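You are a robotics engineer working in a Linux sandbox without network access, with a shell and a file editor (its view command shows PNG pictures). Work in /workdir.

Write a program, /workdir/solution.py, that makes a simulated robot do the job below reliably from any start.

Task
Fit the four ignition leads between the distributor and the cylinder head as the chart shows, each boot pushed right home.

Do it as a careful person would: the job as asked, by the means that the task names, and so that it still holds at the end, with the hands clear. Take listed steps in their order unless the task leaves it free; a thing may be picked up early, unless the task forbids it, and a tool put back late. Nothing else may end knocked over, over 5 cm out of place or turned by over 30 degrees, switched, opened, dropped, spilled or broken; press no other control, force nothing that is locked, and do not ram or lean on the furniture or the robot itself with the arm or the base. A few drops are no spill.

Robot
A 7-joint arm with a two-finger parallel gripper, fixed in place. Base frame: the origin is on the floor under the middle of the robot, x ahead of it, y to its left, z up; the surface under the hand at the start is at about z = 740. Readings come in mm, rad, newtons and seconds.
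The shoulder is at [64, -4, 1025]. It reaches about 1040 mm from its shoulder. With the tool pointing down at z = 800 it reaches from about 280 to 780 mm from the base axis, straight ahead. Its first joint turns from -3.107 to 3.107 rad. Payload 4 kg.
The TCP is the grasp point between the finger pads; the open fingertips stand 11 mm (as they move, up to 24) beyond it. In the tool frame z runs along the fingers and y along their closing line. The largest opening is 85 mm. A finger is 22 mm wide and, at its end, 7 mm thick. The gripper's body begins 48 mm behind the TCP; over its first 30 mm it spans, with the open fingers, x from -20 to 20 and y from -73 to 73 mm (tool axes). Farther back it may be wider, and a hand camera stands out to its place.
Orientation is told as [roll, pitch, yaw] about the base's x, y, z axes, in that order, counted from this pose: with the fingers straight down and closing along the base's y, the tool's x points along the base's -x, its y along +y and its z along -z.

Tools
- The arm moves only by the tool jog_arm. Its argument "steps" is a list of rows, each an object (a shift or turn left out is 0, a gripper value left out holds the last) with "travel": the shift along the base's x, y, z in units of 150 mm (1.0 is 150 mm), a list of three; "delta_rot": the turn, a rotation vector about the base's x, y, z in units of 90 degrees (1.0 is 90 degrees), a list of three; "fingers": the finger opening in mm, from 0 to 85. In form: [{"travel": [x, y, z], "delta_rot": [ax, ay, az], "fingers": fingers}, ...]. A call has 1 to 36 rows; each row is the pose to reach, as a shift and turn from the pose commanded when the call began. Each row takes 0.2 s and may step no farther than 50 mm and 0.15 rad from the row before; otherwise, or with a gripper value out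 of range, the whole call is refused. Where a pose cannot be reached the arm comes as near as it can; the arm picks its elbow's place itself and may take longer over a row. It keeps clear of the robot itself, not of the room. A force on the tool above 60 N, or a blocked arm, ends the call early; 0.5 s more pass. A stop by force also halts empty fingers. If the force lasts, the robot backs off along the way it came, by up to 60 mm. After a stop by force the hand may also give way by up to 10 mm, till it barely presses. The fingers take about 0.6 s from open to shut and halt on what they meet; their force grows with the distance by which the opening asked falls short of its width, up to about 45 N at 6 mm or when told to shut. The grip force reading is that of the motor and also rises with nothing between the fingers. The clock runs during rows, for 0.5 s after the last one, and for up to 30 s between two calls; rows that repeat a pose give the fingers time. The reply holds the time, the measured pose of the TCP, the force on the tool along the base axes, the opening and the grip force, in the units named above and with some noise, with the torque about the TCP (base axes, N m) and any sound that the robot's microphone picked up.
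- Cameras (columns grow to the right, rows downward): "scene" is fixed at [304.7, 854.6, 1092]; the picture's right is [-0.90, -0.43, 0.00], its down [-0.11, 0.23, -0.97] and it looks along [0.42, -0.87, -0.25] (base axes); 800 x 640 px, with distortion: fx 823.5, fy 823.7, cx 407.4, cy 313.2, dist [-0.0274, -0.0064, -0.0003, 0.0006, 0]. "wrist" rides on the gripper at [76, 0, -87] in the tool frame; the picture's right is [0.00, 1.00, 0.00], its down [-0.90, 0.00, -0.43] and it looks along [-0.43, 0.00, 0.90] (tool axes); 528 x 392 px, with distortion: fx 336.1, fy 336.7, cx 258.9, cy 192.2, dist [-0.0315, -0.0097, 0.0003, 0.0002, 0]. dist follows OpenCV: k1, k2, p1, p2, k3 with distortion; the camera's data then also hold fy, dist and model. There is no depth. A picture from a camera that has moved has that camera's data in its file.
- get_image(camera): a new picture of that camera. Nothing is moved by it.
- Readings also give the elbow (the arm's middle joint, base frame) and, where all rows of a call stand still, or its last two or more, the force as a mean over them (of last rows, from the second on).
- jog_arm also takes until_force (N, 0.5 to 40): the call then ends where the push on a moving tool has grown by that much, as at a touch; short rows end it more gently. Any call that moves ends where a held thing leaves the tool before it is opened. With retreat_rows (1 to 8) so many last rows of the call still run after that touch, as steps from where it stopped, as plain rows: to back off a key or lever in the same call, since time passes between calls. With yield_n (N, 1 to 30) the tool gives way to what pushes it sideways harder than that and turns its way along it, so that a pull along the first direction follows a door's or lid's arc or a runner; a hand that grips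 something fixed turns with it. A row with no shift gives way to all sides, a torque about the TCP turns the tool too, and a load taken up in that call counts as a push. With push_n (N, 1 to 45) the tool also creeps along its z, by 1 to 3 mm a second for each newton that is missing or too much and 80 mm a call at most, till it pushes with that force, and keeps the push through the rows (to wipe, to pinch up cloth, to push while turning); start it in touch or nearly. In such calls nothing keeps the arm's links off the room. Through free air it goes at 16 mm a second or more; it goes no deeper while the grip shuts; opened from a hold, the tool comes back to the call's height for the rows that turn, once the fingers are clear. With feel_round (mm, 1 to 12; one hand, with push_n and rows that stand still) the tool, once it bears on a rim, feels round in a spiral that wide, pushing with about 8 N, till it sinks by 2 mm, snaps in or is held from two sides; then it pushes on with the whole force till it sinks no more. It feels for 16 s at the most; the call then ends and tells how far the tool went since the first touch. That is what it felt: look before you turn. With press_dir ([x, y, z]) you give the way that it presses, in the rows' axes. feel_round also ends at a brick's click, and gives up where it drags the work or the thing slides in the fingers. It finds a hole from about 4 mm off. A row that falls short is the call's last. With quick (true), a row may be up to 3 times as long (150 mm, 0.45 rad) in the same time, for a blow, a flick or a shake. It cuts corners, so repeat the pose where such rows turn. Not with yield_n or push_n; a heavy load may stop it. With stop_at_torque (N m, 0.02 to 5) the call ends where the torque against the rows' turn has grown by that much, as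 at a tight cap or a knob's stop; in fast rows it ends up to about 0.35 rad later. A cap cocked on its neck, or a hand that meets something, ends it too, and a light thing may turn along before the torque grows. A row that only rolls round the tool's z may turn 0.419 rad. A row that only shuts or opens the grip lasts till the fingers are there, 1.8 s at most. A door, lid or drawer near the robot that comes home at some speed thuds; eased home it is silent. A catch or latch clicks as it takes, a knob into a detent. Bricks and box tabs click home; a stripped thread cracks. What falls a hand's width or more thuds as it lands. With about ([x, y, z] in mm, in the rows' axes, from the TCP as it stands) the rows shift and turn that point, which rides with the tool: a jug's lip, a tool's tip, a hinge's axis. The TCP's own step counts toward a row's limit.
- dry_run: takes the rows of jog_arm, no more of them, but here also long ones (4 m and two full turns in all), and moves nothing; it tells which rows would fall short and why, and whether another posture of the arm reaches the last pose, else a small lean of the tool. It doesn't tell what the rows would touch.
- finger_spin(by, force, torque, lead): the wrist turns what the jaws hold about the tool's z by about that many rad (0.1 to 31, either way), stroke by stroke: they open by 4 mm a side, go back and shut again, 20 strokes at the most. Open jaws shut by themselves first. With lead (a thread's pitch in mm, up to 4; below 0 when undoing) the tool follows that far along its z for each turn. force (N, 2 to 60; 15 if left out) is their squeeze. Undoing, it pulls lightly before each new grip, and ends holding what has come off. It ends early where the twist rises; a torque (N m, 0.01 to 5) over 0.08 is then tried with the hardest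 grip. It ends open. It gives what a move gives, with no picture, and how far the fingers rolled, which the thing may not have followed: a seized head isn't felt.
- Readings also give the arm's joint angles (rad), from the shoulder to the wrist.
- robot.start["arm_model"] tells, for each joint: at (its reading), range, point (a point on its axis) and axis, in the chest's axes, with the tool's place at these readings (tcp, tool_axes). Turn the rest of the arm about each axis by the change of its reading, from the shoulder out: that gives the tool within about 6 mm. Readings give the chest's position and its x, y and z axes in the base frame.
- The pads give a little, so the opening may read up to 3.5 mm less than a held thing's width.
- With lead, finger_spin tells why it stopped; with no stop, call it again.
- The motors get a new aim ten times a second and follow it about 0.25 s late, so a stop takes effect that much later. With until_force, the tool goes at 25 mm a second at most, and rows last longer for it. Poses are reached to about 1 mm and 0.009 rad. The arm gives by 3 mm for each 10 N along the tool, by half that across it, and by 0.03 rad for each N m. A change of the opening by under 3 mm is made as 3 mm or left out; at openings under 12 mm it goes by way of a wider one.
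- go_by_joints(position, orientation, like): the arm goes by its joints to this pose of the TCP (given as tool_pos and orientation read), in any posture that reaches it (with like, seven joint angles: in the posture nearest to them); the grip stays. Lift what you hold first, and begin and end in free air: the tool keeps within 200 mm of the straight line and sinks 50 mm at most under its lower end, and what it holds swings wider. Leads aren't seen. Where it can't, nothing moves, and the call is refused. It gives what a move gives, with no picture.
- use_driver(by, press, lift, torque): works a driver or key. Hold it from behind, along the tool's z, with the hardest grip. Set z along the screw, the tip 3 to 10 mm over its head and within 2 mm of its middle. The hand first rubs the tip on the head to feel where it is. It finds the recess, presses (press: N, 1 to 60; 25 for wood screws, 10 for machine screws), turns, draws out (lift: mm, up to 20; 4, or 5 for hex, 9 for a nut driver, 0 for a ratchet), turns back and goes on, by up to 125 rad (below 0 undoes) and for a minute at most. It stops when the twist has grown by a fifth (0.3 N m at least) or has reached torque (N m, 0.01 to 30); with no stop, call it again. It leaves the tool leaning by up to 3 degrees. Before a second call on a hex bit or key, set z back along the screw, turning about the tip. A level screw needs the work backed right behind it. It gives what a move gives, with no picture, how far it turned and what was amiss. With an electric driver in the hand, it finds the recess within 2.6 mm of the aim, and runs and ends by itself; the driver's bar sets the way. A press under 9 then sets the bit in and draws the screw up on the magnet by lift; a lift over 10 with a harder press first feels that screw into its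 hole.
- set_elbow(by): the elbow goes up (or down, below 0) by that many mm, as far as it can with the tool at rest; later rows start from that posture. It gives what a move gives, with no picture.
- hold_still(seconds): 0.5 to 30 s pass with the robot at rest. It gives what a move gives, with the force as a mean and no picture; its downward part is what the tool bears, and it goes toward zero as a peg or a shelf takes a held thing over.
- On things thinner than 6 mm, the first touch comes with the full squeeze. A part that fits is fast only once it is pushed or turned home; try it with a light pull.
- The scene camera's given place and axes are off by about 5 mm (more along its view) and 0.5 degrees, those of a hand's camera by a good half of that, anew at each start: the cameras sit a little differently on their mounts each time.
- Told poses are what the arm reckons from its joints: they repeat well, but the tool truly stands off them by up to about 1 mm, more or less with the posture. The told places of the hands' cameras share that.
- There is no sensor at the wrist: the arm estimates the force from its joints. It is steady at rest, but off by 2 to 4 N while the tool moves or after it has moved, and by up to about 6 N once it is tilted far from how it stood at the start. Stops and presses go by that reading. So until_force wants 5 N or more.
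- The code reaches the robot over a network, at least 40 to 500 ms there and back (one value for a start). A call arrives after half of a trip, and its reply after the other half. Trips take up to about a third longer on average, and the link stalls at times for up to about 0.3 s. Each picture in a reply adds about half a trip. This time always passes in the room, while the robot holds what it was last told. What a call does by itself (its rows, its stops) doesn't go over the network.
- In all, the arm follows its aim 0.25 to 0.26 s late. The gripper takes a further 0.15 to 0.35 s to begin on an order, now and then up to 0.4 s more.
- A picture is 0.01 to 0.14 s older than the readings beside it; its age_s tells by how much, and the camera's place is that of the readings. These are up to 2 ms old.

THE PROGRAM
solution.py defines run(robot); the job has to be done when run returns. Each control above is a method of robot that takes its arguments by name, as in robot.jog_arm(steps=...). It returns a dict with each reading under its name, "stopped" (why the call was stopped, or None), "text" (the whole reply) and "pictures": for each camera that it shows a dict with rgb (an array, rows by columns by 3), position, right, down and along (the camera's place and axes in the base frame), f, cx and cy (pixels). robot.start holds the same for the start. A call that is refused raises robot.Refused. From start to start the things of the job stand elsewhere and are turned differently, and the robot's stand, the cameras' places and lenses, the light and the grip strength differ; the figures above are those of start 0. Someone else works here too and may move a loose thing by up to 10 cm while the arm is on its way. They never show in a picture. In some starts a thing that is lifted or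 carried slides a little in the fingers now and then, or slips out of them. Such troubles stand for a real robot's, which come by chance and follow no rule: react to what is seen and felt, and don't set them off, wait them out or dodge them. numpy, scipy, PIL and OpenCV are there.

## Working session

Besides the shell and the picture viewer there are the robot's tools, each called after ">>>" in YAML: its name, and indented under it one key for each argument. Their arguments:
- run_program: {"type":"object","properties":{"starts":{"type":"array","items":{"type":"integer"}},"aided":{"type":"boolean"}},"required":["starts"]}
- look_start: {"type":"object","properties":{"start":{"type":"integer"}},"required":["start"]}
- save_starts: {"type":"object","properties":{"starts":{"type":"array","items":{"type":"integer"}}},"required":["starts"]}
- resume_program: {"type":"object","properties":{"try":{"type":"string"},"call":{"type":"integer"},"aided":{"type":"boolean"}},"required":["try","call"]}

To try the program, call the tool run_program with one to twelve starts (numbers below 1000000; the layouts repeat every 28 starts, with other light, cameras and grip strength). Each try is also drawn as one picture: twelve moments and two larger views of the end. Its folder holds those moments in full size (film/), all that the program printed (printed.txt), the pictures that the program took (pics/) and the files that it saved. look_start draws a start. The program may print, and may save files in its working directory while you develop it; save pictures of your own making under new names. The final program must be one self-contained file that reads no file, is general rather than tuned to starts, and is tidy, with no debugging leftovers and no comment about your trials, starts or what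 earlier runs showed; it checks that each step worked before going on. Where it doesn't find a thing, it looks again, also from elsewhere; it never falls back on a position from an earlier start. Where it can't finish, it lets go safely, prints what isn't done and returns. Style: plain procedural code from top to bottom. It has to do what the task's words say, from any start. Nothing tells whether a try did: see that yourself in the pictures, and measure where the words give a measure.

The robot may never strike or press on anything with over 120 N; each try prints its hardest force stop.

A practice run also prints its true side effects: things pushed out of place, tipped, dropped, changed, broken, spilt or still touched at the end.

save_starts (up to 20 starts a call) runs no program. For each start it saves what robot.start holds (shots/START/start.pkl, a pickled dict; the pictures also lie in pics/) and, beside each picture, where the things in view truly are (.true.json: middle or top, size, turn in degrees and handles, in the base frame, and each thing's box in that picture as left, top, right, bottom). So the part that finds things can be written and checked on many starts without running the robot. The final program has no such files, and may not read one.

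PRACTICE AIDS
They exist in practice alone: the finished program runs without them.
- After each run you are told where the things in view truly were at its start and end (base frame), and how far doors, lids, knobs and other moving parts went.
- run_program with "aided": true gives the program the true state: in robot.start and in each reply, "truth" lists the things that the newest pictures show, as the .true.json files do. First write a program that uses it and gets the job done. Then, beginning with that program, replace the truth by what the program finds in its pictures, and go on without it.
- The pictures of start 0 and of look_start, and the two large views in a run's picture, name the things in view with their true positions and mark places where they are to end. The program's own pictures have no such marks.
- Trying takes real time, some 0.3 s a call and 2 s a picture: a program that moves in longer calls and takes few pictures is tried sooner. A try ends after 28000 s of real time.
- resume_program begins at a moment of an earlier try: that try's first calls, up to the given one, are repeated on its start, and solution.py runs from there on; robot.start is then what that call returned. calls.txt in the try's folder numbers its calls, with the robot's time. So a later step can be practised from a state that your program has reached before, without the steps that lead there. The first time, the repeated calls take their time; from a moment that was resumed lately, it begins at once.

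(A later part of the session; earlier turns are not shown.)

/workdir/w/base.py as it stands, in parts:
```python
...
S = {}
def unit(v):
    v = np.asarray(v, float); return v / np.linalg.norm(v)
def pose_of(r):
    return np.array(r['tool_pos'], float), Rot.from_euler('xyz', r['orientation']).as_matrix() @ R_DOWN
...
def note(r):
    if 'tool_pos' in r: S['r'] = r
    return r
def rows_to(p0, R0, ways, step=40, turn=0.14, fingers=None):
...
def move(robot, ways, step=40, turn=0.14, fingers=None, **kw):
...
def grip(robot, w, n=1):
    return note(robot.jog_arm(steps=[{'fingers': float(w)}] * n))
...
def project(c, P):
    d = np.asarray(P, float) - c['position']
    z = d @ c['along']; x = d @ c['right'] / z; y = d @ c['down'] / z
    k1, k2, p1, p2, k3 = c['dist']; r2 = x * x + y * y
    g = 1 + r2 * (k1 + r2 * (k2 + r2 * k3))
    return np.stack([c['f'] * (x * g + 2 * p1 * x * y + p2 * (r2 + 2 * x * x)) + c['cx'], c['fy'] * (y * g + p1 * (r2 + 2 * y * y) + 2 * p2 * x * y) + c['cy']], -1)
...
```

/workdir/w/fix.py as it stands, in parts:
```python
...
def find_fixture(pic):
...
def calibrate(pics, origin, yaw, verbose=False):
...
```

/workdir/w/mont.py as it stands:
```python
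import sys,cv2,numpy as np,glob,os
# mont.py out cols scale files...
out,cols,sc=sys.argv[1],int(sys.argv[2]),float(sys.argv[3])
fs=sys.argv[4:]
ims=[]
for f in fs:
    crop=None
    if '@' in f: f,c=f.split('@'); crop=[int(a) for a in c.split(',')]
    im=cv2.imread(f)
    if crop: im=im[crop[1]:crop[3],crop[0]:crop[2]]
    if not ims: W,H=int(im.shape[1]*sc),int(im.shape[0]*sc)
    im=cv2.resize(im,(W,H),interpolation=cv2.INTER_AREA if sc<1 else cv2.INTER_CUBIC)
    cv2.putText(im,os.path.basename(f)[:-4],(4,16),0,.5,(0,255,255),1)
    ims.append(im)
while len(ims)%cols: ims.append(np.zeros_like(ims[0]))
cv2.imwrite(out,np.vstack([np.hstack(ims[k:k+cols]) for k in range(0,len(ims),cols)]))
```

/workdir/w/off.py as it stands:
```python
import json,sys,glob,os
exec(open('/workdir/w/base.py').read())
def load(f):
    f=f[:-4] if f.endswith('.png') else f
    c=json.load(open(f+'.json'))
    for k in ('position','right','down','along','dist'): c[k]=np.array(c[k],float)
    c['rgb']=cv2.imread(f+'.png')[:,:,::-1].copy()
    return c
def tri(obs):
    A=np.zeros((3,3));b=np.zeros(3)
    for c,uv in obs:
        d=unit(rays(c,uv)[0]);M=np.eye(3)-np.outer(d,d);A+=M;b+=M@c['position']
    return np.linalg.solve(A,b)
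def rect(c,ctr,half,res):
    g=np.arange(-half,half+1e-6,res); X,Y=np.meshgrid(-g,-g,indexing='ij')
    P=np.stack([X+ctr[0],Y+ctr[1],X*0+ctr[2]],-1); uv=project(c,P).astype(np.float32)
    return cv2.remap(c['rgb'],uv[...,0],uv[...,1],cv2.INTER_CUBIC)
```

```bash
cd /workdir; cat > w/arm.py <<'E'
def turn_about(axis, angle):
    x, y, z = axis
    K = np.array([[0, -z, y], [z, 0, -x], [-y, x, 0]])
    return np.eye(3) + np.sin(angle) * K + (1 - np.cos(angle)) * K @ K
def arm_pose(q):
    """Tool position, tool axes, Jacobian (m, rad) and joint places for joint angles q."""
    m = S['arm']; R = np.eye(3); t = np.zeros(3); axes = []; points = []
    for a, c, d in zip(m['axis'], m['point'], q - m['at']):
        axes.append(R @ a); points.append(R @ c + t)
        T = turn_about(a, d)
        t = t + R @ (c - T @ c); R = R @ T
    p = R @ m['tcp'] + t; axes = np.array(axes); points = np.array(points)
    J = np.vstack([np.cross(axes, p - points).T / 1000, axes.T])
    return p + m['chest'], R @ m['tool_axes'], J, points + m['chest']
def read_arm(start):
    m = {k: np.array(v, float) for k, v in start['arm_model'].items()}
    m['axis'] /= np.linalg.norm(m['axis'], axis=1, keepdims=True)
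    m['tool_axes'] = Rot.from_matrix(m['tool_axes'].T).as_matrix()
    m['chest'] = np.array(start['chest position'], float)
    S['arm'] = m
E
cat > w/t.py <<'E'
import re
exec(open('w/off.py').read());exec(open('w/fix.py').read());exec(open('w/arm.py').read())
D=[]
for s,o in ((2,None),(15,None),(18,None)):
    L=[load(f) for f in sorted(glob.glob(f'runs/006_start{s}/pics/*wrist.png'))][1:]
    sc,o,yaw=find_fixture(L[0]);print(sc,o,yaw)
    print(calibrate([L[i] for i in (0,1,2,3,4,5,9,13,14,15)],o,yaw,True))
    for sub in ((0,1,2,9),(0,1,2,4),(0,1,3,5),(0,1,5,13),(0,2,4,14)): print(sub,calibrate([L[i] for i in sub],o,yaw))
    read_arm(pickle.load(open(f'shots/{s}/start.pkl','rb')))
    rows=[]
    for l in open(f'runs/006_start{s}/printed.txt'):
        m=re.search(r't=\S+ (\[.*?\]) (\[.*?\]).* q (\[.*?\])',l)
        if m: rows.append([np.array(eval(g)) for g in m.groups()])
    print('fk',np.array([np.linalg.norm(arm_pose(q)[0]-p) for p,o,q in rows]))
    for a,b in zip(rows,rows[1:]): D.append((dict(S['arm']),a[2],b[2]))
pickle.dump(D,open('w/ikdata.pkl','wb'))
def follow(q,p1,R1,W=np.ones(7),lam=1e-4):
    p0,R0=arm_pose(q)[:2]
    for p,R in rows_to(p0,R0,[(p1,R1)],10,.035):
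        for k in range(2):
            pp,RR,J,_=arm_pose(q); e=np.r_[(p-pp)/1000,Rot.from_matrix(R@RR.T).as_rotvec()]
            q=q+W*(J.T@np.linalg.solve((J*W)@J.T+lam*np.eye(6),e))
    return q
for m,a,b in D[:22]:
    S['arm']=m; q=follow(a,*arm_pose(b)[:2]); print(b,q-b)
E
python3 w/t.py
```

```text
0.859356 [546. -39. 740.] 0.0
0 8 [0.1  0.01] [0.09 0.04]
1 8 [-0.05  0.09] [0.13 0.09]
2 8 [0.12 0.04] [0.1  0.09]
3 6 [ 0.04 -0.04] [0.1  0.11]
4 8 [ 0.13 -0.33] [0.06 0.06]
5 8 [-0.35 -0.04] [0.08 0.04]
6 8 [-0.03 -0.21] [0.16 0.09]
7 8 [-0.27  0.33] [0.13 0.06]
8 8 [0.18 0.14] [0.05 0.06]
9 6 [ 0.03 -0.03] [0.1  0.03]
[-0.34  1.42  3.46 -2.63  7.21 -2.37 -1.05 -1.61 -1.5   0.2  -0.98 -0.1   0.91]
(0, 1, 2, 9) [ 0.17  0.93  3.21 -2.01  6.9  -0.03 -0.44 -1.88 -1.3   0.07 -0.97 -0.16  1.12]
(0, 1, 2, 4) [ 0.01  1.54  3.51 -1.51  6.55  0.61 -0.86 -1.58 -1.46  0.02 -0.97 -0.09  0.92]
(0, 1, 3, 5) [-0.45  1.36  3.5  -2.41  7.18 -1.54 -0.98 -1.39 -1.55  0.15 -0.92 -0.14  0.87]
(0, 1, 5, 13) [-0.68  1.53  3.49 -2.32  7.96 -2.97 -1.03 -1.6  -1.66  0.25 -0.94 -0.07  0.98]
(0, 2, 4, 14) [-0.13  1.48  3.27 -2.29  6.91 -1.04 -1.04 -1.67 -1.44  0.09 -0.96 -0.01  0.99]
fk [0.97 0.44 0.5  0.44 0.54 0.79 0.73 0.68 0.68 1.15 0.62 0.45 0.25 0.61 0.31 0.36]
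0.7408935 [593. 113. 740.] 0.0
0 8 [0.07 0.06] [0.09 0.13]
1 8 [-0.06 -0.24] [0.07 0.08]
2 8 [-0.04 -0.08] [0.04 0.12]
3 7 [-0.15  0.19] [0.13 0.08]
4 8 [-0.09 -0.09] [0.14 0.14]
5 8 [0.13 0.08] [0.09 0.17]
6 8 [0.1  0.11] [0.06 0.08]
7 0 [nan nan] [nan nan]
8 0 [nan nan] [nan nan]
9 0 [nan nan] [nan nan]
[ 0.78 -2.69  0.05 -3.18  6.77 -0.64  2.05 -2.78 -1.83 -0.21 -1.01  0.01  1.06]
(0, 1, 2, 9) [ 0.29 -2.41  0.47 -4.1   5.92  0.19  1.58 -2.05 -1.82 -0.26 -1.14  0.09  0.64]
(0, 1, 2, 4) [ 0.51 -2.93 -0.19 -3.92  7.25 -1.29  1.98 -2.67 -1.56 -0.17 -1.1  -0.05  0.99]
(0, 1, 3, 5) [ 0.66 -2.63  0.06 -3.27  6.99 -0.69  1.96 -2.78 -1.64 -0.21 -1.12  0.01  1.03]
(0, 1, 5, 13) [ 0.41 -2.08 -1.15 -3.11  7.58 -2.19  1.37 -2.73 -0.54 -0.1  -1.14  0.01  0.99]
(0, 2, 4, 14) [ 0.86 -2.87  0.32 -3.37  6.76 -0.07  2.29 -2.83 -2.17 -0.27 -1.07  0.05  1.13]
fk [0.6  0.3  0.53 0.7  0.79 0.57 0.68 0.45 0.99 0.25 0.8  0.51 0.61 0.58 0.58 0.84]
0.8533694 [496. -90. 740.] 0.0
0 8 [ 0.01 -0.04] [0.12 0.1 ]
1 8 [ 0.03 -0.09] [0.07 0.07]
2 8 [0.25 0.12] [0.07 0.12]
3 6 [0.04 0.11] [0.03 0.09]
4 8 [-0.14 -0.01] [0.09 0.1 ]
5 8 [-0.05 -0.05] [0.09 0.09]
6 8 [-0.19 -0.16] [0.1  0.16]
7 8 [0.12 0.14] [0.13 0.22]
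8 8 [0.18 0.18] [0.08 0.14]
9 6 [-0.35 -0.17] [0.14 0.17]
[-1.28  2.04 -2.66  0.89  2.63 -1.32 -1.59 -0.54 -1.23 -0.   -1.03 -0.07  0.68]
(0, 1, 2, 9) [ 0.22  1.91 -2.71  0.01  2.63 -2.59 -1.67 -2.07 -0.8   0.1  -1.03 -0.17  0.39]
(0, 1, 2, 4) [-1.27  2.01 -3.04  0.66  1.98 -0.81 -1.7  -0.27 -0.83  0.01 -1.05 -0.09  0.82]
(0, 1, 3, 5) [-1.26  2.06 -2.74  1.16  2.41  0.24 -1.63 -0.34 -1.04 -0.07 -1.01 -0.14  0.61]
(0, 1, 5, 13) [-1.15  1.71 -2.36  0.56  2.18 -0.89 -1.47 -0.52 -1.6  -0.01 -0.96 -0.12  0.56]
(0, 2, 4, 14) [-0.91  2.04 -2.46  0.84  1.54 -3.51 -1.44 -0.7  -1.46  0.12 -1.02  0.03  0.76]
fk [0.91 0.85 0.59 0.55 0.62 0.52 0.6  0.51 1.11 0.34 0.48 0.45 0.49 0.51 0.61 0.36]
[-0.23  0.4  -0.16  1.93  0.04  0.39  0.06] [-0.01  0.   -0.01 -0.    0.01  0.   -0.01]
[-0.33  0.5  -0.21  2.52  0.06 -0.74  0.12] [ 0.01 -0.    0.01  0.    0.   -0.   -0.01]
[-1.24  1.64 -1.68  1.43  0.8   1.2   1.16] [ 0.37 -0.66  1.34  0.02  1.65 -2.37 -2.04]
[-0.53  1.08 -1.36  1.44  1.21  1.54  1.08] [-0.    0.01 -0.01 -0.    0.01  0.01 -0.  ]
[-0.58  1.01 -1.39  1.87  1.49  1.4   1.18] [ 0.   -0.01  0.01  0.   -0.   -0.01  0.  ]
[-0.36  1.2  -1.54  1.08  0.9   1.43  0.83] [ 0.  0. -0. -0.  0.  0. -0.]
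[-0.89  1.18 -1.53  1.83  1.05  0.66  0.21] [-0. -0.  0. -0. -0. -0.  0.]
[ 0.    0.59 -0.8   1.45  0.81  1.01 -1.  ] [-0.07  0.06 -0.16 -0.    0.12  0.07 -0.07]
[-0.43  0.94 -0.82  1.15  0.63  1.39 -0.32] [-0.    0.   -0.01 -0.    0.01  0.   -0.  ]
[-1.12  0.78 -1.06  1.29  0.61  1.01  0.14] [ 0.   -0.    0.01  0.   -0.01 -0.    0.  ]
[ 0.4   0.6   0.66  1.89  0.8   0.38 -1.67] [-0.56 -0.05 -0.82 -0.02  0.52  0.37 -0.38]
[-0.09  0.8   0.32  1.05  0.2   1.2  -1.33] [-0.   -0.   -0.01 -0.    0.    0.   -0.  ]
[-0.34  0.54  0.04  1.83 -0.66  0.67 -1.58] [-0.01  0.   -0.02 -0.    0.01 -0.   -0.01]
[-0.17  0.67  0.08  1.44 -0.26  1.03 -1.54] [ 0.01  0.    0.02  0.   -0.02  0.    0.01]
[ 0.88  0.94  0.56  1.64  0.65  0.92 -2.19] [ 0.  0.  0.  0. -0. -0.  0.]
[ 0.2   0.5  -0.08  1.74  0.3   0.5  -0.49] [-0.  0. -0. -0.  0.  0. -0.]
[ 0.97  0.67  0.81  2.34  0.19 -0.54 -0.7 ] [ 0.03  0.02  0.05  0.    0.06 -0.01 -0.07]
[-0.17  0.91  0.34  1.61  1.81 -1.32 -0.67] [ 0.15  0.06  0.27  0.01 -0.13 -0.18  0.03]
[ 0.67  0.9   0.78  1.16  2.71 -1.24 -1.22] [-0. -0. -0. -0.  0.  0. -0.]
[ 1.01  0.84  0.97  1.59  2.71 -0.77 -0.73] [-0.09 -0.07 -0.18 -0.    0.22  0.04 -0.17]
[ 0.51  1.05  0.73  0.6   2.09 -1.57 -1.7 ] [-0.   -0.   -0.02 -0.    0.02  0.   -0.  ]
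[ 0.61  0.69  0.66  1.7   1.63 -0.95 -1.22] [ 0.01  0.    0.01  0.   -0.   -0.01  0.  ]<string>:82: RuntimeWarning: Mean of empty slice.
numpy/_core/_methods.py:136: RuntimeWarning: invalid value encountered in divide
  ret = um.true_divide(
numpy/_core/_methods.py:222: RuntimeWarning: Degrees of freedom <= 0 for slice
  ret = _var(a, axis=axis, dtype=dtype, out=out, ddof=ddof,
numpy/_core/_methods.py:180: RuntimeWarning: invalid value encountered in divide
  arrmean = um.true_divide(arrmean, div, out=arrmean,
numpy/_core/_methods.py:211: RuntimeWarning: invalid value encountered in divide
  ret = um.true_divide(
```

```bash
cd /workdir; cat > w/e3.py <<'E'
def run(robot):
    note(robot.start)
    p0, R0 = pose_of(S['r']); sh_t = np.array([6.84, 0, 32.58])
    cmd = np.zeros(3)
    def st(d, tag=''):
        nonlocal cmd
        cmd = cmd + d
        row = {'travel': [float(a) / 150 for a in d]}
        r = note(robot.jog_arm(steps=[row] * 2))
        p, R = pose_of(r)
        extra = {k: v for k, v in r.items() if k not in robot.start and k not in ('mean force',)}
        print(tag, cmd, 'sh', p + R @ sh_t, 'F', r['ft_force'], r['stopped'] or '', extra or '')
        return r
    def tr():
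        r = robot.get_image(camera='wrist')
        print([(t['centre'], t.get('tilt'), t['foot_top_z']) for t in r['truth'] if 'boot' in t['name'] and t['centre'][2] > 790])
    f0 = np.array(st(np.array([0, 0, -3.]))['ft_force'])
    for k in range(24):
        f = S['r']['ft_force'] - f0
        r = st(np.array([f[0] * .2, f[1] * .2, -2.]))
        if k % 8 == 7: tr()
        if r['ft_force'][2] > 52 or r['stopped']: break
    tr()
    st(np.array([0, 0, 10.])); st(np.array([0, 0, 10.])); tr()
    grip(robot, 28)
    p3, R3 = pose_of(S['r'])
    move(robot, [(p3 - R3[:, 2] * 40, R3)]); tr()
E
cat w/base.py w/e3.py > solution.py
```

```text
(no output)
```

>>> resume_program:
  try: "004_start0"
  call: 16
  aided: true

```text
start 0: the program ran to its end; ended at 64 s after 35 calls; force stops 0; side effects: none; picture: runs/007_start0/film.png
truly, at the start (base frame, mm): ignition lead middle [672.0, 276.0, 744.0]; ignition lead boot middle [544.0, 239.0, 747.0], turned 96.0 degrees; ignition lead boot middle [807.0, 265.0, 747.0], turned 96.0 degrees; ignition lead middle [631.0, 374.0, 744.0]; ignition lead boot middle [518.0, 302.0, 747.0], turned 112.0 degrees; ignition lead boot middle [762.0, 402.0, 747.0], turned 112.0 degrees; ignition lead middle [616.0, -157.0, 746.0]; ignition lead boot middle [548.0, -33.0, 747.0], turned 48.0 degrees; ignition lead boot middle [705.0, -267.0, 753.0], turned 40.0 degrees; ignition lead middle [650.0, -266.0, 744.0]; ignition lead boot middle [524.0, -219.0, 747.0], turned 80.0 degrees; ignition lead boot middle [784.0, -263.0, 747.0], turned 81.0 degrees
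truly, at the end (base frame, mm): ignition lead middle [578.0, 5.0, 831.0]; ignition lead boot middle [510.0, -92.0, 765.0], turned -11.0 degrees; ignition lead boot middle [623.0, 88.0, 809.0], turned 172.0 degrees; ignition lead middle [631.0, 374.0, 744.0]; ignition lead boot middle [518.0, 302.0, 747.0], turned 112.0 degrees; ignition lead boot middle [762.0, 402.0, 747.0], turned 112.0 degrees; ignition lead middle [616.0, -157.0, 746.0]; ignition lead boot middle [548.0, -33.0, 747.0], turned 48.0 degrees; ignition lead boot middle [705.0, -267.0, 753.0], turned 40.0 degrees; ignition lead middle [650.0, -266.0, 744.0]; ignition lead boot middle [524.0, -219.0, 747.0], turned 80.0 degrees; ignition lead boot middle [784.0, -263.0, 747.0], turned 81.0 degrees
 [ 0.  0. -3.] sh [623.53  87.53 812.76] F [2.5, 0.5, 0.0]  
 [ 0.  0. -5.] sh [623.61  87.31 810.46] F [2.6, 1.3, -0.3]  
 [ 0.02  0.16 -7.  ] sh [623.81  87.3  808.56] F [2.4, 0.7, 0.2]  
 [ 0.   0.2 -9. ] sh [623.36  87.48 807.6 ] F [1.7, 0.4, 3.0]  
 [ -0.16   0.18 -11.  ] sh [623.46  87.68 806.3 ] F [1.5, 0.4, 4.2]  
 [ -0.36   0.16 -13.  ] sh [623.33  87.63 805.76] F [0.5, 0.8, 7.3]  
 [ -0.76   0.22 -15.  ] sh [623.36  87.57 804.99] F [-0.4, 1.3, 9.9]  
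 [ -1.34   0.38 -17.  ] sh [623.04  87.6  802.23] F [2.5, 0.0, 7.7]  
 [ -1.34   0.28 -19.  ] sh [623.08  87.6  801.69] F [0.2, 0.7, 10.5]  
[([623.0, 88.0, 815.0], 1, [788.0, 842.0])]
 [ -1.8    0.32 -21.  ] sh [623.02  87.57 801.28] F [1.2, 1.1, 13.3]  
 [ -2.06   0.44 -23.  ] sh [623.09  87.57 801.02] F [0.9, 1.0, 15.7]  
 [ -2.38   0.54 -25.  ] sh [623.1   87.84 800.6 ] F [0.0, 0.7, 19.4]  
 [ -2.88   0.58 -27.  ] sh [623.07  87.71 799.65] F [1.1, 0.7, 21.2]  
 [ -3.16   0.62 -29.  ] sh [623.02  87.77 799.69] F [0.3, 0.9, 25.0]  
 [ -3.6   0.7 -31. ] sh [622.97  87.82 799.61] F [-0.2, 1.2, 27.1]  
 [ -4.14   0.84 -33.  ] sh [623.13  87.85 795.81] F [1.7, 0.9, 24.3]  {'heard': 'snap'}
 [ -4.3    0.92 -35.  ] sh [623.17  87.8  795.81] F [2.8, 1.3, 26.4]  
[([623.0, 88.0, 809.0], 1, [782.0, 836.0])]
 [ -4.24   1.08 -37.  ] sh [623.19  87.73 795.75] F [1.9, 1.6, 30.3]  
 [ -4.36   1.3  -39.  ] sh [623.21  87.83 795.72] F [1.2, 1.6, 34.4]  
 [ -4.62   1.52 -41.  ] sh [623.38  87.78 795.68] F [0.1, 1.7, 37.9]  
 [ -5.1    1.76 -43.  ] sh [623.47  87.86 795.64] F [0.2, 1.1, 41.1]  
 [ -5.56   1.88 -45.  ] sh [623.43  87.81 795.45] F [1.2, 1.6, 44.6]  
 [ -5.82   2.1  -47.  ] sh [623.58  87.74 795.31] F [0.6, 2.0, 48.3]  
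 [ -6.2   2.4 -49. ] sh [623.86  87.71 795.11] F [0.5, 1.2, 51.2]  
 [ -6.6    2.54 -51.  ] sh [624.06  87.82 795.03] F [1.4, 1.6, 54.1]  
[([623.0, 88.0, 809.0], 0, [782.0, 836.0])]
[([623.0, 88.0, 809.0], 0, [782.0, 836.0])]
 [ -6.6    2.54 -41.  ] sh [623.94  87.82 794.99] F [5.1, 0.0, 34.8]  
 [ -6.6    2.54 -31.  ] sh [623.6   87.84 794.98] F [9.6, -1.4, 15.9]  
[([623.0, 88.0, 809.0], 0, [782.0, 836.0])]
[([623.0, 88.0, 809.0], 0, [782.0, 836.0])]
```

```bash
cd /workdir; python3 -c "import matplotlib; print(matplotlib.__version__)"; cat > w/t.py <<'E'
exec(open('w/off.py').read());exec(open('w/fix.py').read())
def true_boots(T):
    out=[]
    tails=[np.array(c) for t in T if t['name']=='ignition lead' for c in t['corners']]
    for t in T:
        if 'boot' in t['name']:
            c=np.array(t['centre']); k=min(tails,key=lambda a:abs(np.linalg.norm(a-c)-25))
            if abs(np.linalg.norm(k-c)-25)<3: out.append((c,unit(c-k)))
    return out
tiles=[]
for i in range(28):
    c=load(f'shots/{i}/pics/000_wrist');B=true_boots(json.load(open(f'shots/{i}/pics/000_wrist.true.json'))['things'])
    for p,d in B:
        u,v=project(c,p)
        if 30<u<498 and 36<v<225:
            t=c['rgb'][int(v)-35:int(v)+35,int(u)-25:int(u)+25]; tiles.append(cv2.resize(t,None,fx=3.4,fy=3.4,interpolation=cv2.INTER_CUBIC))
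            f=t.reshape(-1,3).astype(float)
            sat=(f[:,0]-f[:,2])/(f[:,0]+f[:,2]+20)
            print(i,'wood',np.median(f,0),'%.2f'%np.median(sat),'brass',f[np.argsort(-sat)[:50]].mean(0).round(),'%.2f'%np.sort(sat)[-50:].mean(),'blue',f[np.argsort(sat)[:25]].mean(0).round(),'dark',f[np.argsort(f.max(1))[:200]].mean(0).round())
            break
while len(tiles)%10: tiles.append(tiles[0]*0)
cv2.imwrite('w/a.png',np.vstack([np.hstack(tiles[k:k+10]) for k in range(0,len(tiles),10)])[:,:,::-1])
E
python3 w/t.py; python3 w/mont.py w/b.png 3 1 runs/006_start15/pics/{003,015,017,019,023,009}_wrist.png runs/006_start18/pics/{015,017,019}_wrist.png
```

```text
0 wood [148. 130. 107.] 0.16 brass [117.  86.  35.] 0.49 blue [ 71. 120. 200.] dark [52. 49. 47.]
1 wood [165. 147. 110.] 0.18 brass [142. 110.  46.] 0.46 blue [ 75. 119. 187.] dark [58. 58. 55.]
2 wood [191. 165. 125.] 0.20 brass [162. 126.  60.] 0.42 blue [ 77. 123. 199.] dark [68. 66. 63.]
4 wood [143.  126.5  95. ] 0.18 brass [100.  75.  29.] 0.47 blue [ 57.  97. 163.] dark [45. 44. 42.]
5 wood [177. 151. 117.] 0.19 brass [124.  93.  41.] 0.46 blue [ 73. 120. 201.] dark [58. 55. 55.]
6 wood [192. 170. 141.] 0.15 brass [139. 104.  44.] 0.47 blue [ 91. 153. 246.] dark [68. 66. 66.]
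7 wood [198. 178. 139.] 0.17 brass [146. 117.  58.] 0.39 blue [ 80. 137. 226.] dark [67. 67. 65.]
8 wood [180. 158. 126.] 0.17 brass [150. 120.  64.] 0.37 blue [ 74. 124. 208.] dark [64. 63. 63.]
9 wood [170. 148. 112.] 0.19 brass [126.  99.  50.] 0.39 blue [ 79. 116. 185.] dark [65. 63. 61.]
10 wood [156. 134. 107.] 0.18 brass [111.  79.  32.] 0.49 blue [ 50.  86. 150.] dark [36. 33. 31.]
11 wood [178. 151. 116.] 0.20 brass [133. 100.  52.] 0.40 blue [ 71. 104. 172.] dark [58. 55. 55.]
12 wood [185.5 158.5 127. ] 0.18 brass [133. 103.  58.] 0.36 blue [ 83. 128. 210.] dark [73. 70. 69.]
13 wood [213. 187. 148.] 0.17 brass [170. 132.  66.] 0.40 blue [ 84. 131. 204.] dark [66. 63. 61.]
14 wood [147. 128.  95.] 0.20 brass [113.  84.  31.] 0.50 blue [ 61. 104. 168.] dark [48. 46. 44.]
15 wood [162. 138.  99.] 0.23 brass [130.  98.  38.] 0.49 blue [ 57.  97. 163.] dark [54. 52. 49.]
16 wood [190. 159. 115.] 0.23 brass [144. 110.  50.] 0.44 blue [ 78. 114. 180.] dark [66. 61. 57.]
17 wood [182. 156. 125.] 0.18 brass [120.  87.  41.] 0.44 blue [ 93. 139. 211.] dark [68. 62. 58.]
18 wood [172. 154. 121.] 0.17 brass [128.  99.  39.] 0.48 blue [ 69. 120. 202.] dark [55. 55. 53.]
19 wood [159. 133.  94.] 0.24 brass [141. 104.  42.] 0.49 blue [ 71. 108. 168.] dark [61. 57. 52.]
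20 wood [165. 142.  99.] 0.24 brass [123.  91.  33.] 0.52 blue [ 74. 120. 183.] dark [54. 51. 41.]
23 wood [167. 165. 137.] 0.09 brass [140. 125.  64.] 0.35 blue [ 62. 119. 208.] dark [49. 54. 54.]
24 wood [192. 157. 111.] 0.25 brass [145.  98.  32.] 0.57 blue [ 77. 123. 196.] dark [60. 54. 48.]
25 wood [145. 131. 102.] 0.16 brass [124. 104.  58.] 0.33 blue [ 67. 101. 163.] dark [52. 52. 51.]
26 wood [183. 155. 124.] 0.18 brass [130.  92.  43.] 0.45 blue [ 74. 117. 194.] dark [56. 51. 49.]
27 wood [208. 183. 138.] 0.19 brass [148. 120.  65.] 0.36 blue [ 93. 144. 228.] dark [78. 78. 76.]Traceback (most recent call last):
  File "<string>", line 1, in <module>
    import matplotlib; print(matplotlib.__version__)
    ^^^^^^^^^^^^^^^^^
ModuleNotFoundError: No module named 'matplotlib'
[ WARN:0@0.029] global loadsave.cpp:275 findDecoder imread_('runs/006_start15/pics/017_wrist.png'): can't open/read file: check file path/integrity
Traceback (most recent call last):
  File "/workdir/w/mont.py", line 12, in <module>
    im=cv2.resize(im,(W,H),interpolation=cv2.INTER_AREA if sc<1 else cv2.INTER_CUBIC)
cv2.error: OpenCV(4.12.0) /io/opencv/modules/imgproc/src/resize.cpp:4208: error: (-215:Assertion failed) !ssize.empty() in function 'resize'
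```

View /workdir/w/a.png

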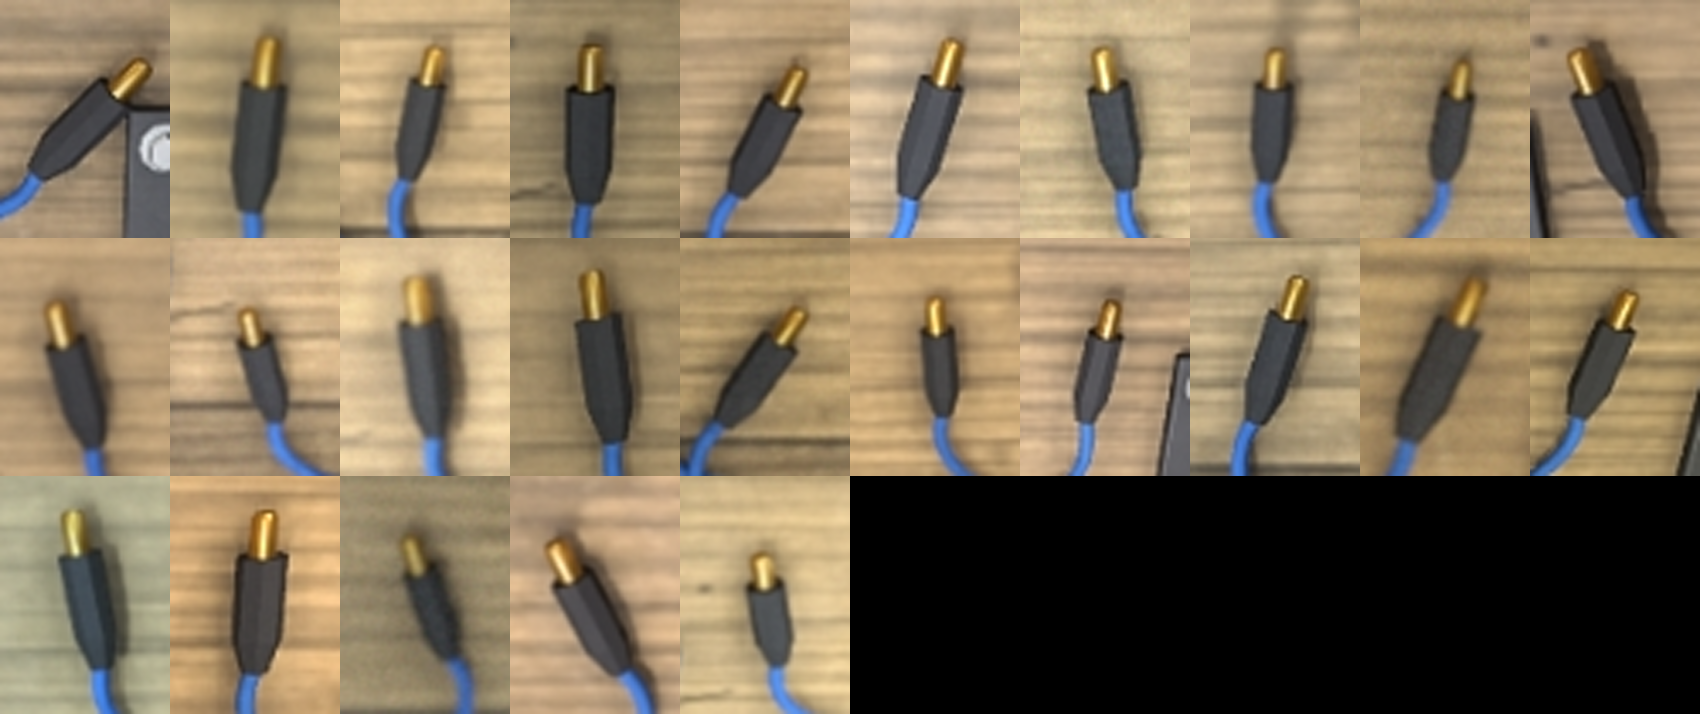

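View /workdir/w/b.png

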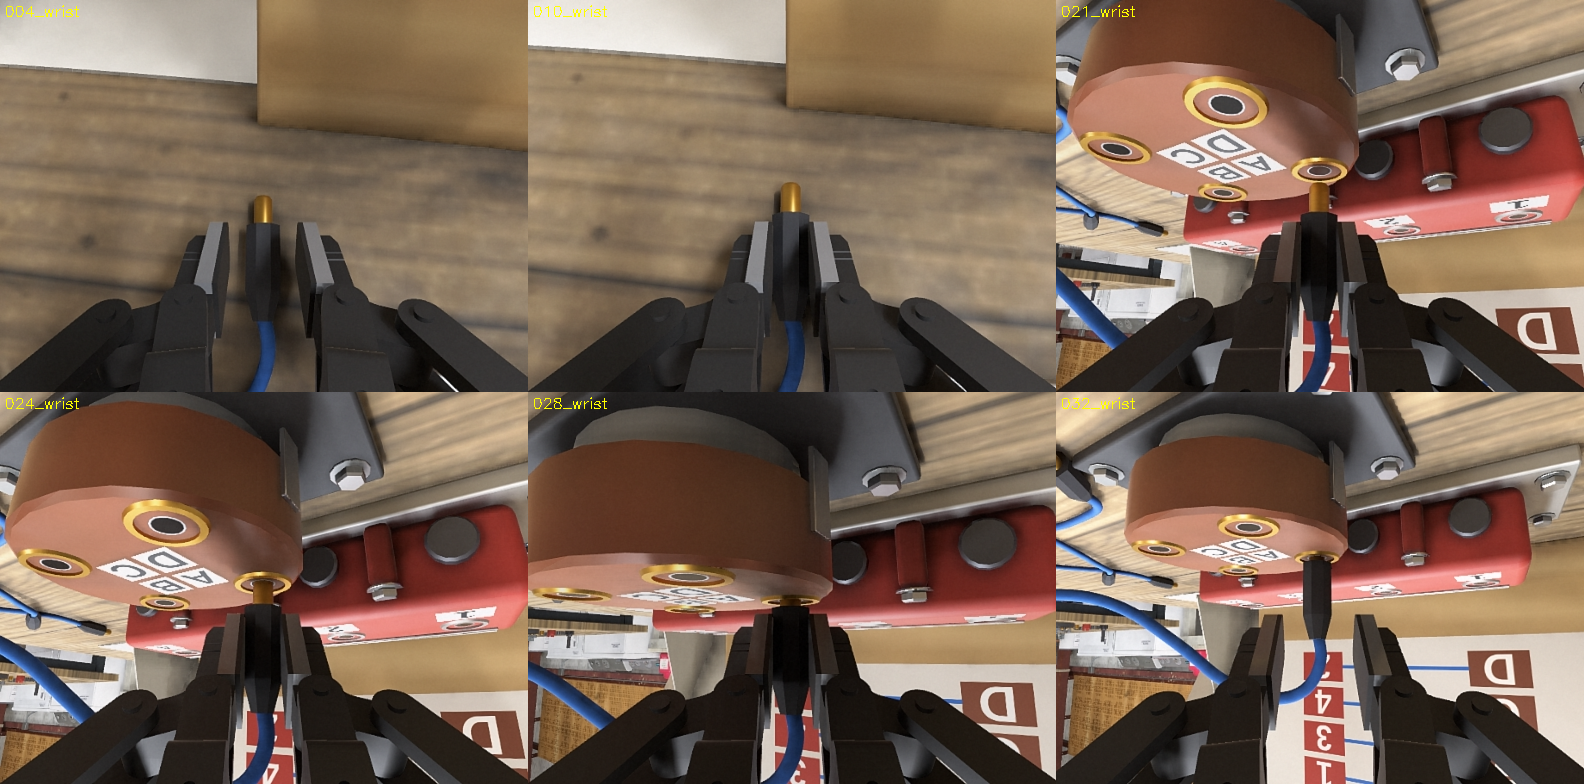

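```bash
cd /workdir; cat > w/hand.py <<'E'
def hand_parts(width):
    """The hand as convex slabs in the tool frame: (corners, spacing of test points)."""
    h = width / 2
    tip = 11 + np.sqrt(57.5 ** 2 - (h - 5.5) ** 2) - 44.4
    swing = np.arcsin(37 / 57.5) - np.arcsin((h - 5.5) / 57.5) - 0.12
    ky, kz = 30.6 + 31.7 * np.cos(swing), -83.5 + 31.7 * np.sin(swing)
    outlines = [(11, [(h, tip), (h + 7, tip), (h, tip - 37), (h + 7, tip - 37)], 5),
                (9, [(h + 7, tip - 15), (h + 12, tip - 18), (h + 7, tip - 37), (h + 19, tip - 37)], 7),
                (14, [(h + 3, tip - 37), (h + 19, tip - 38), (h + 3, tip - 55), (h + 34, tip - 50)], 8),
                (20, [(h + 2, tip - 39), (h + 14, tip - 39), (7, -78), (20, -78)], 10),
                (12, [(h + 20, tip - 54), (h + 31, tip - 48), (ky - 20, kz - 14), (ky + 8, kz)], 10)]
    parts = [(np.array([(x, side * y, z) for x in (-half, half) for y, z in outline], float), pitch)
             for half, outline, pitch in outlines for side in (-1, 1)]
    def box(lo, hi, pitch):
        return np.array([(x, y, z) for x in (lo[0], hi[0]) for z in (lo[2], hi[2]) for y in (lo[1], hi[1])], float), pitch
    lens = box((-15, -16, -27), (15, 16, 0), 10)[0] @ Rot.from_euler('y', -25.5, degrees=True).as_matrix().T + (76, 0, -87)
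    return parts + [box((-30, -37, -105), (30, 37, -66), 15), box((-38, -38, -150), (38, 38, -105), 19),
                    box((-60, -20, -122), (-36, 20, -86), 12), (lens, 10), box((36, -8, -122), (80, 8, -100), 12),
                    box((36, -45, -172), (78, 45, -140), 15), box((-42, -42, -350), (42, 42, -150), 28)]
def hand_points(width):
    cloud = []
    for c, pitch in hand_parts(width):
        c = c.reshape(2, 2, 2, 3)
        n = [int(np.ceil(np.linalg.norm(np.diff(c, axis=k), axis=-1).max() / pitch)) + 1 for k in range(3)]
        u = np.stack(np.meshgrid(*[np.linspace(0, 1, k) for k in n], indexing='ij'), -1).reshape(-1, 3)
        u = u[((u == 0) | (u == 1)).any(1)]
        w = np.stack([1 - u, u], -1)
        cloud.append(np.einsum('ni,nj,nk,ijkx->nx', w[:, 0], w[:, 1], w[:, 2], c))
    return np.concatenate(cloud)
E
cat > w/t.py <<'E'
exec(open('w/off.py').read());exec(open('w/fix.py').read());exec(open('w/hand.py').read())
print(len(hand_points(15)))
out=[]
for f,p,o,w in (('004_start0/pics/012',[732.2,263.1,895.2],[-0.009,0.784,-3.044],14.7),('004_start0/pics/016',[607.5,217.4,916.5],[-0.004,-0.785,-0.515],14.7),('003_start0/pics/023',[544.3,239.4,775.2],[-0.002,-0.519,-3.033],85)):
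    c=load('runs/'+f+'_scene');p,R=pose_of(dict(tool_pos=p,orientation=o))
    u0=(project(c,p+R@[15,0,-85])-115).astype(int); k=2.8
    im=cv2.resize(c['rgb'][u0[1]:u0[1]+230,u0[0]:u0[0]+230],None,fx=k,fy=k,interpolation=cv2.INTER_CUBIC)
    im=(255*(im/255.)**.6).astype(np.uint8)
    for cs,_ in hand_parts(w):
        uv=((project(c,cs@R.T+p)-u0+.5)*k).astype(np.int32); cv2.polylines(im,[cv2.convexHull(uv)],True,(0,255,0),1)
    out.append(im)
cv2.imwrite('w/a.png',np.hstack(out)[:,:,::-1])
E
python3 w/t.py; python3 w/mont.py w/b.png 3 1 $(ls runs/006_start15/pics/*_wrist.png | sed -n 8,10p) $(ls runs/006_start18/pics/*_wrist.png | sed -n 8,10p)
```

```text
1528
```

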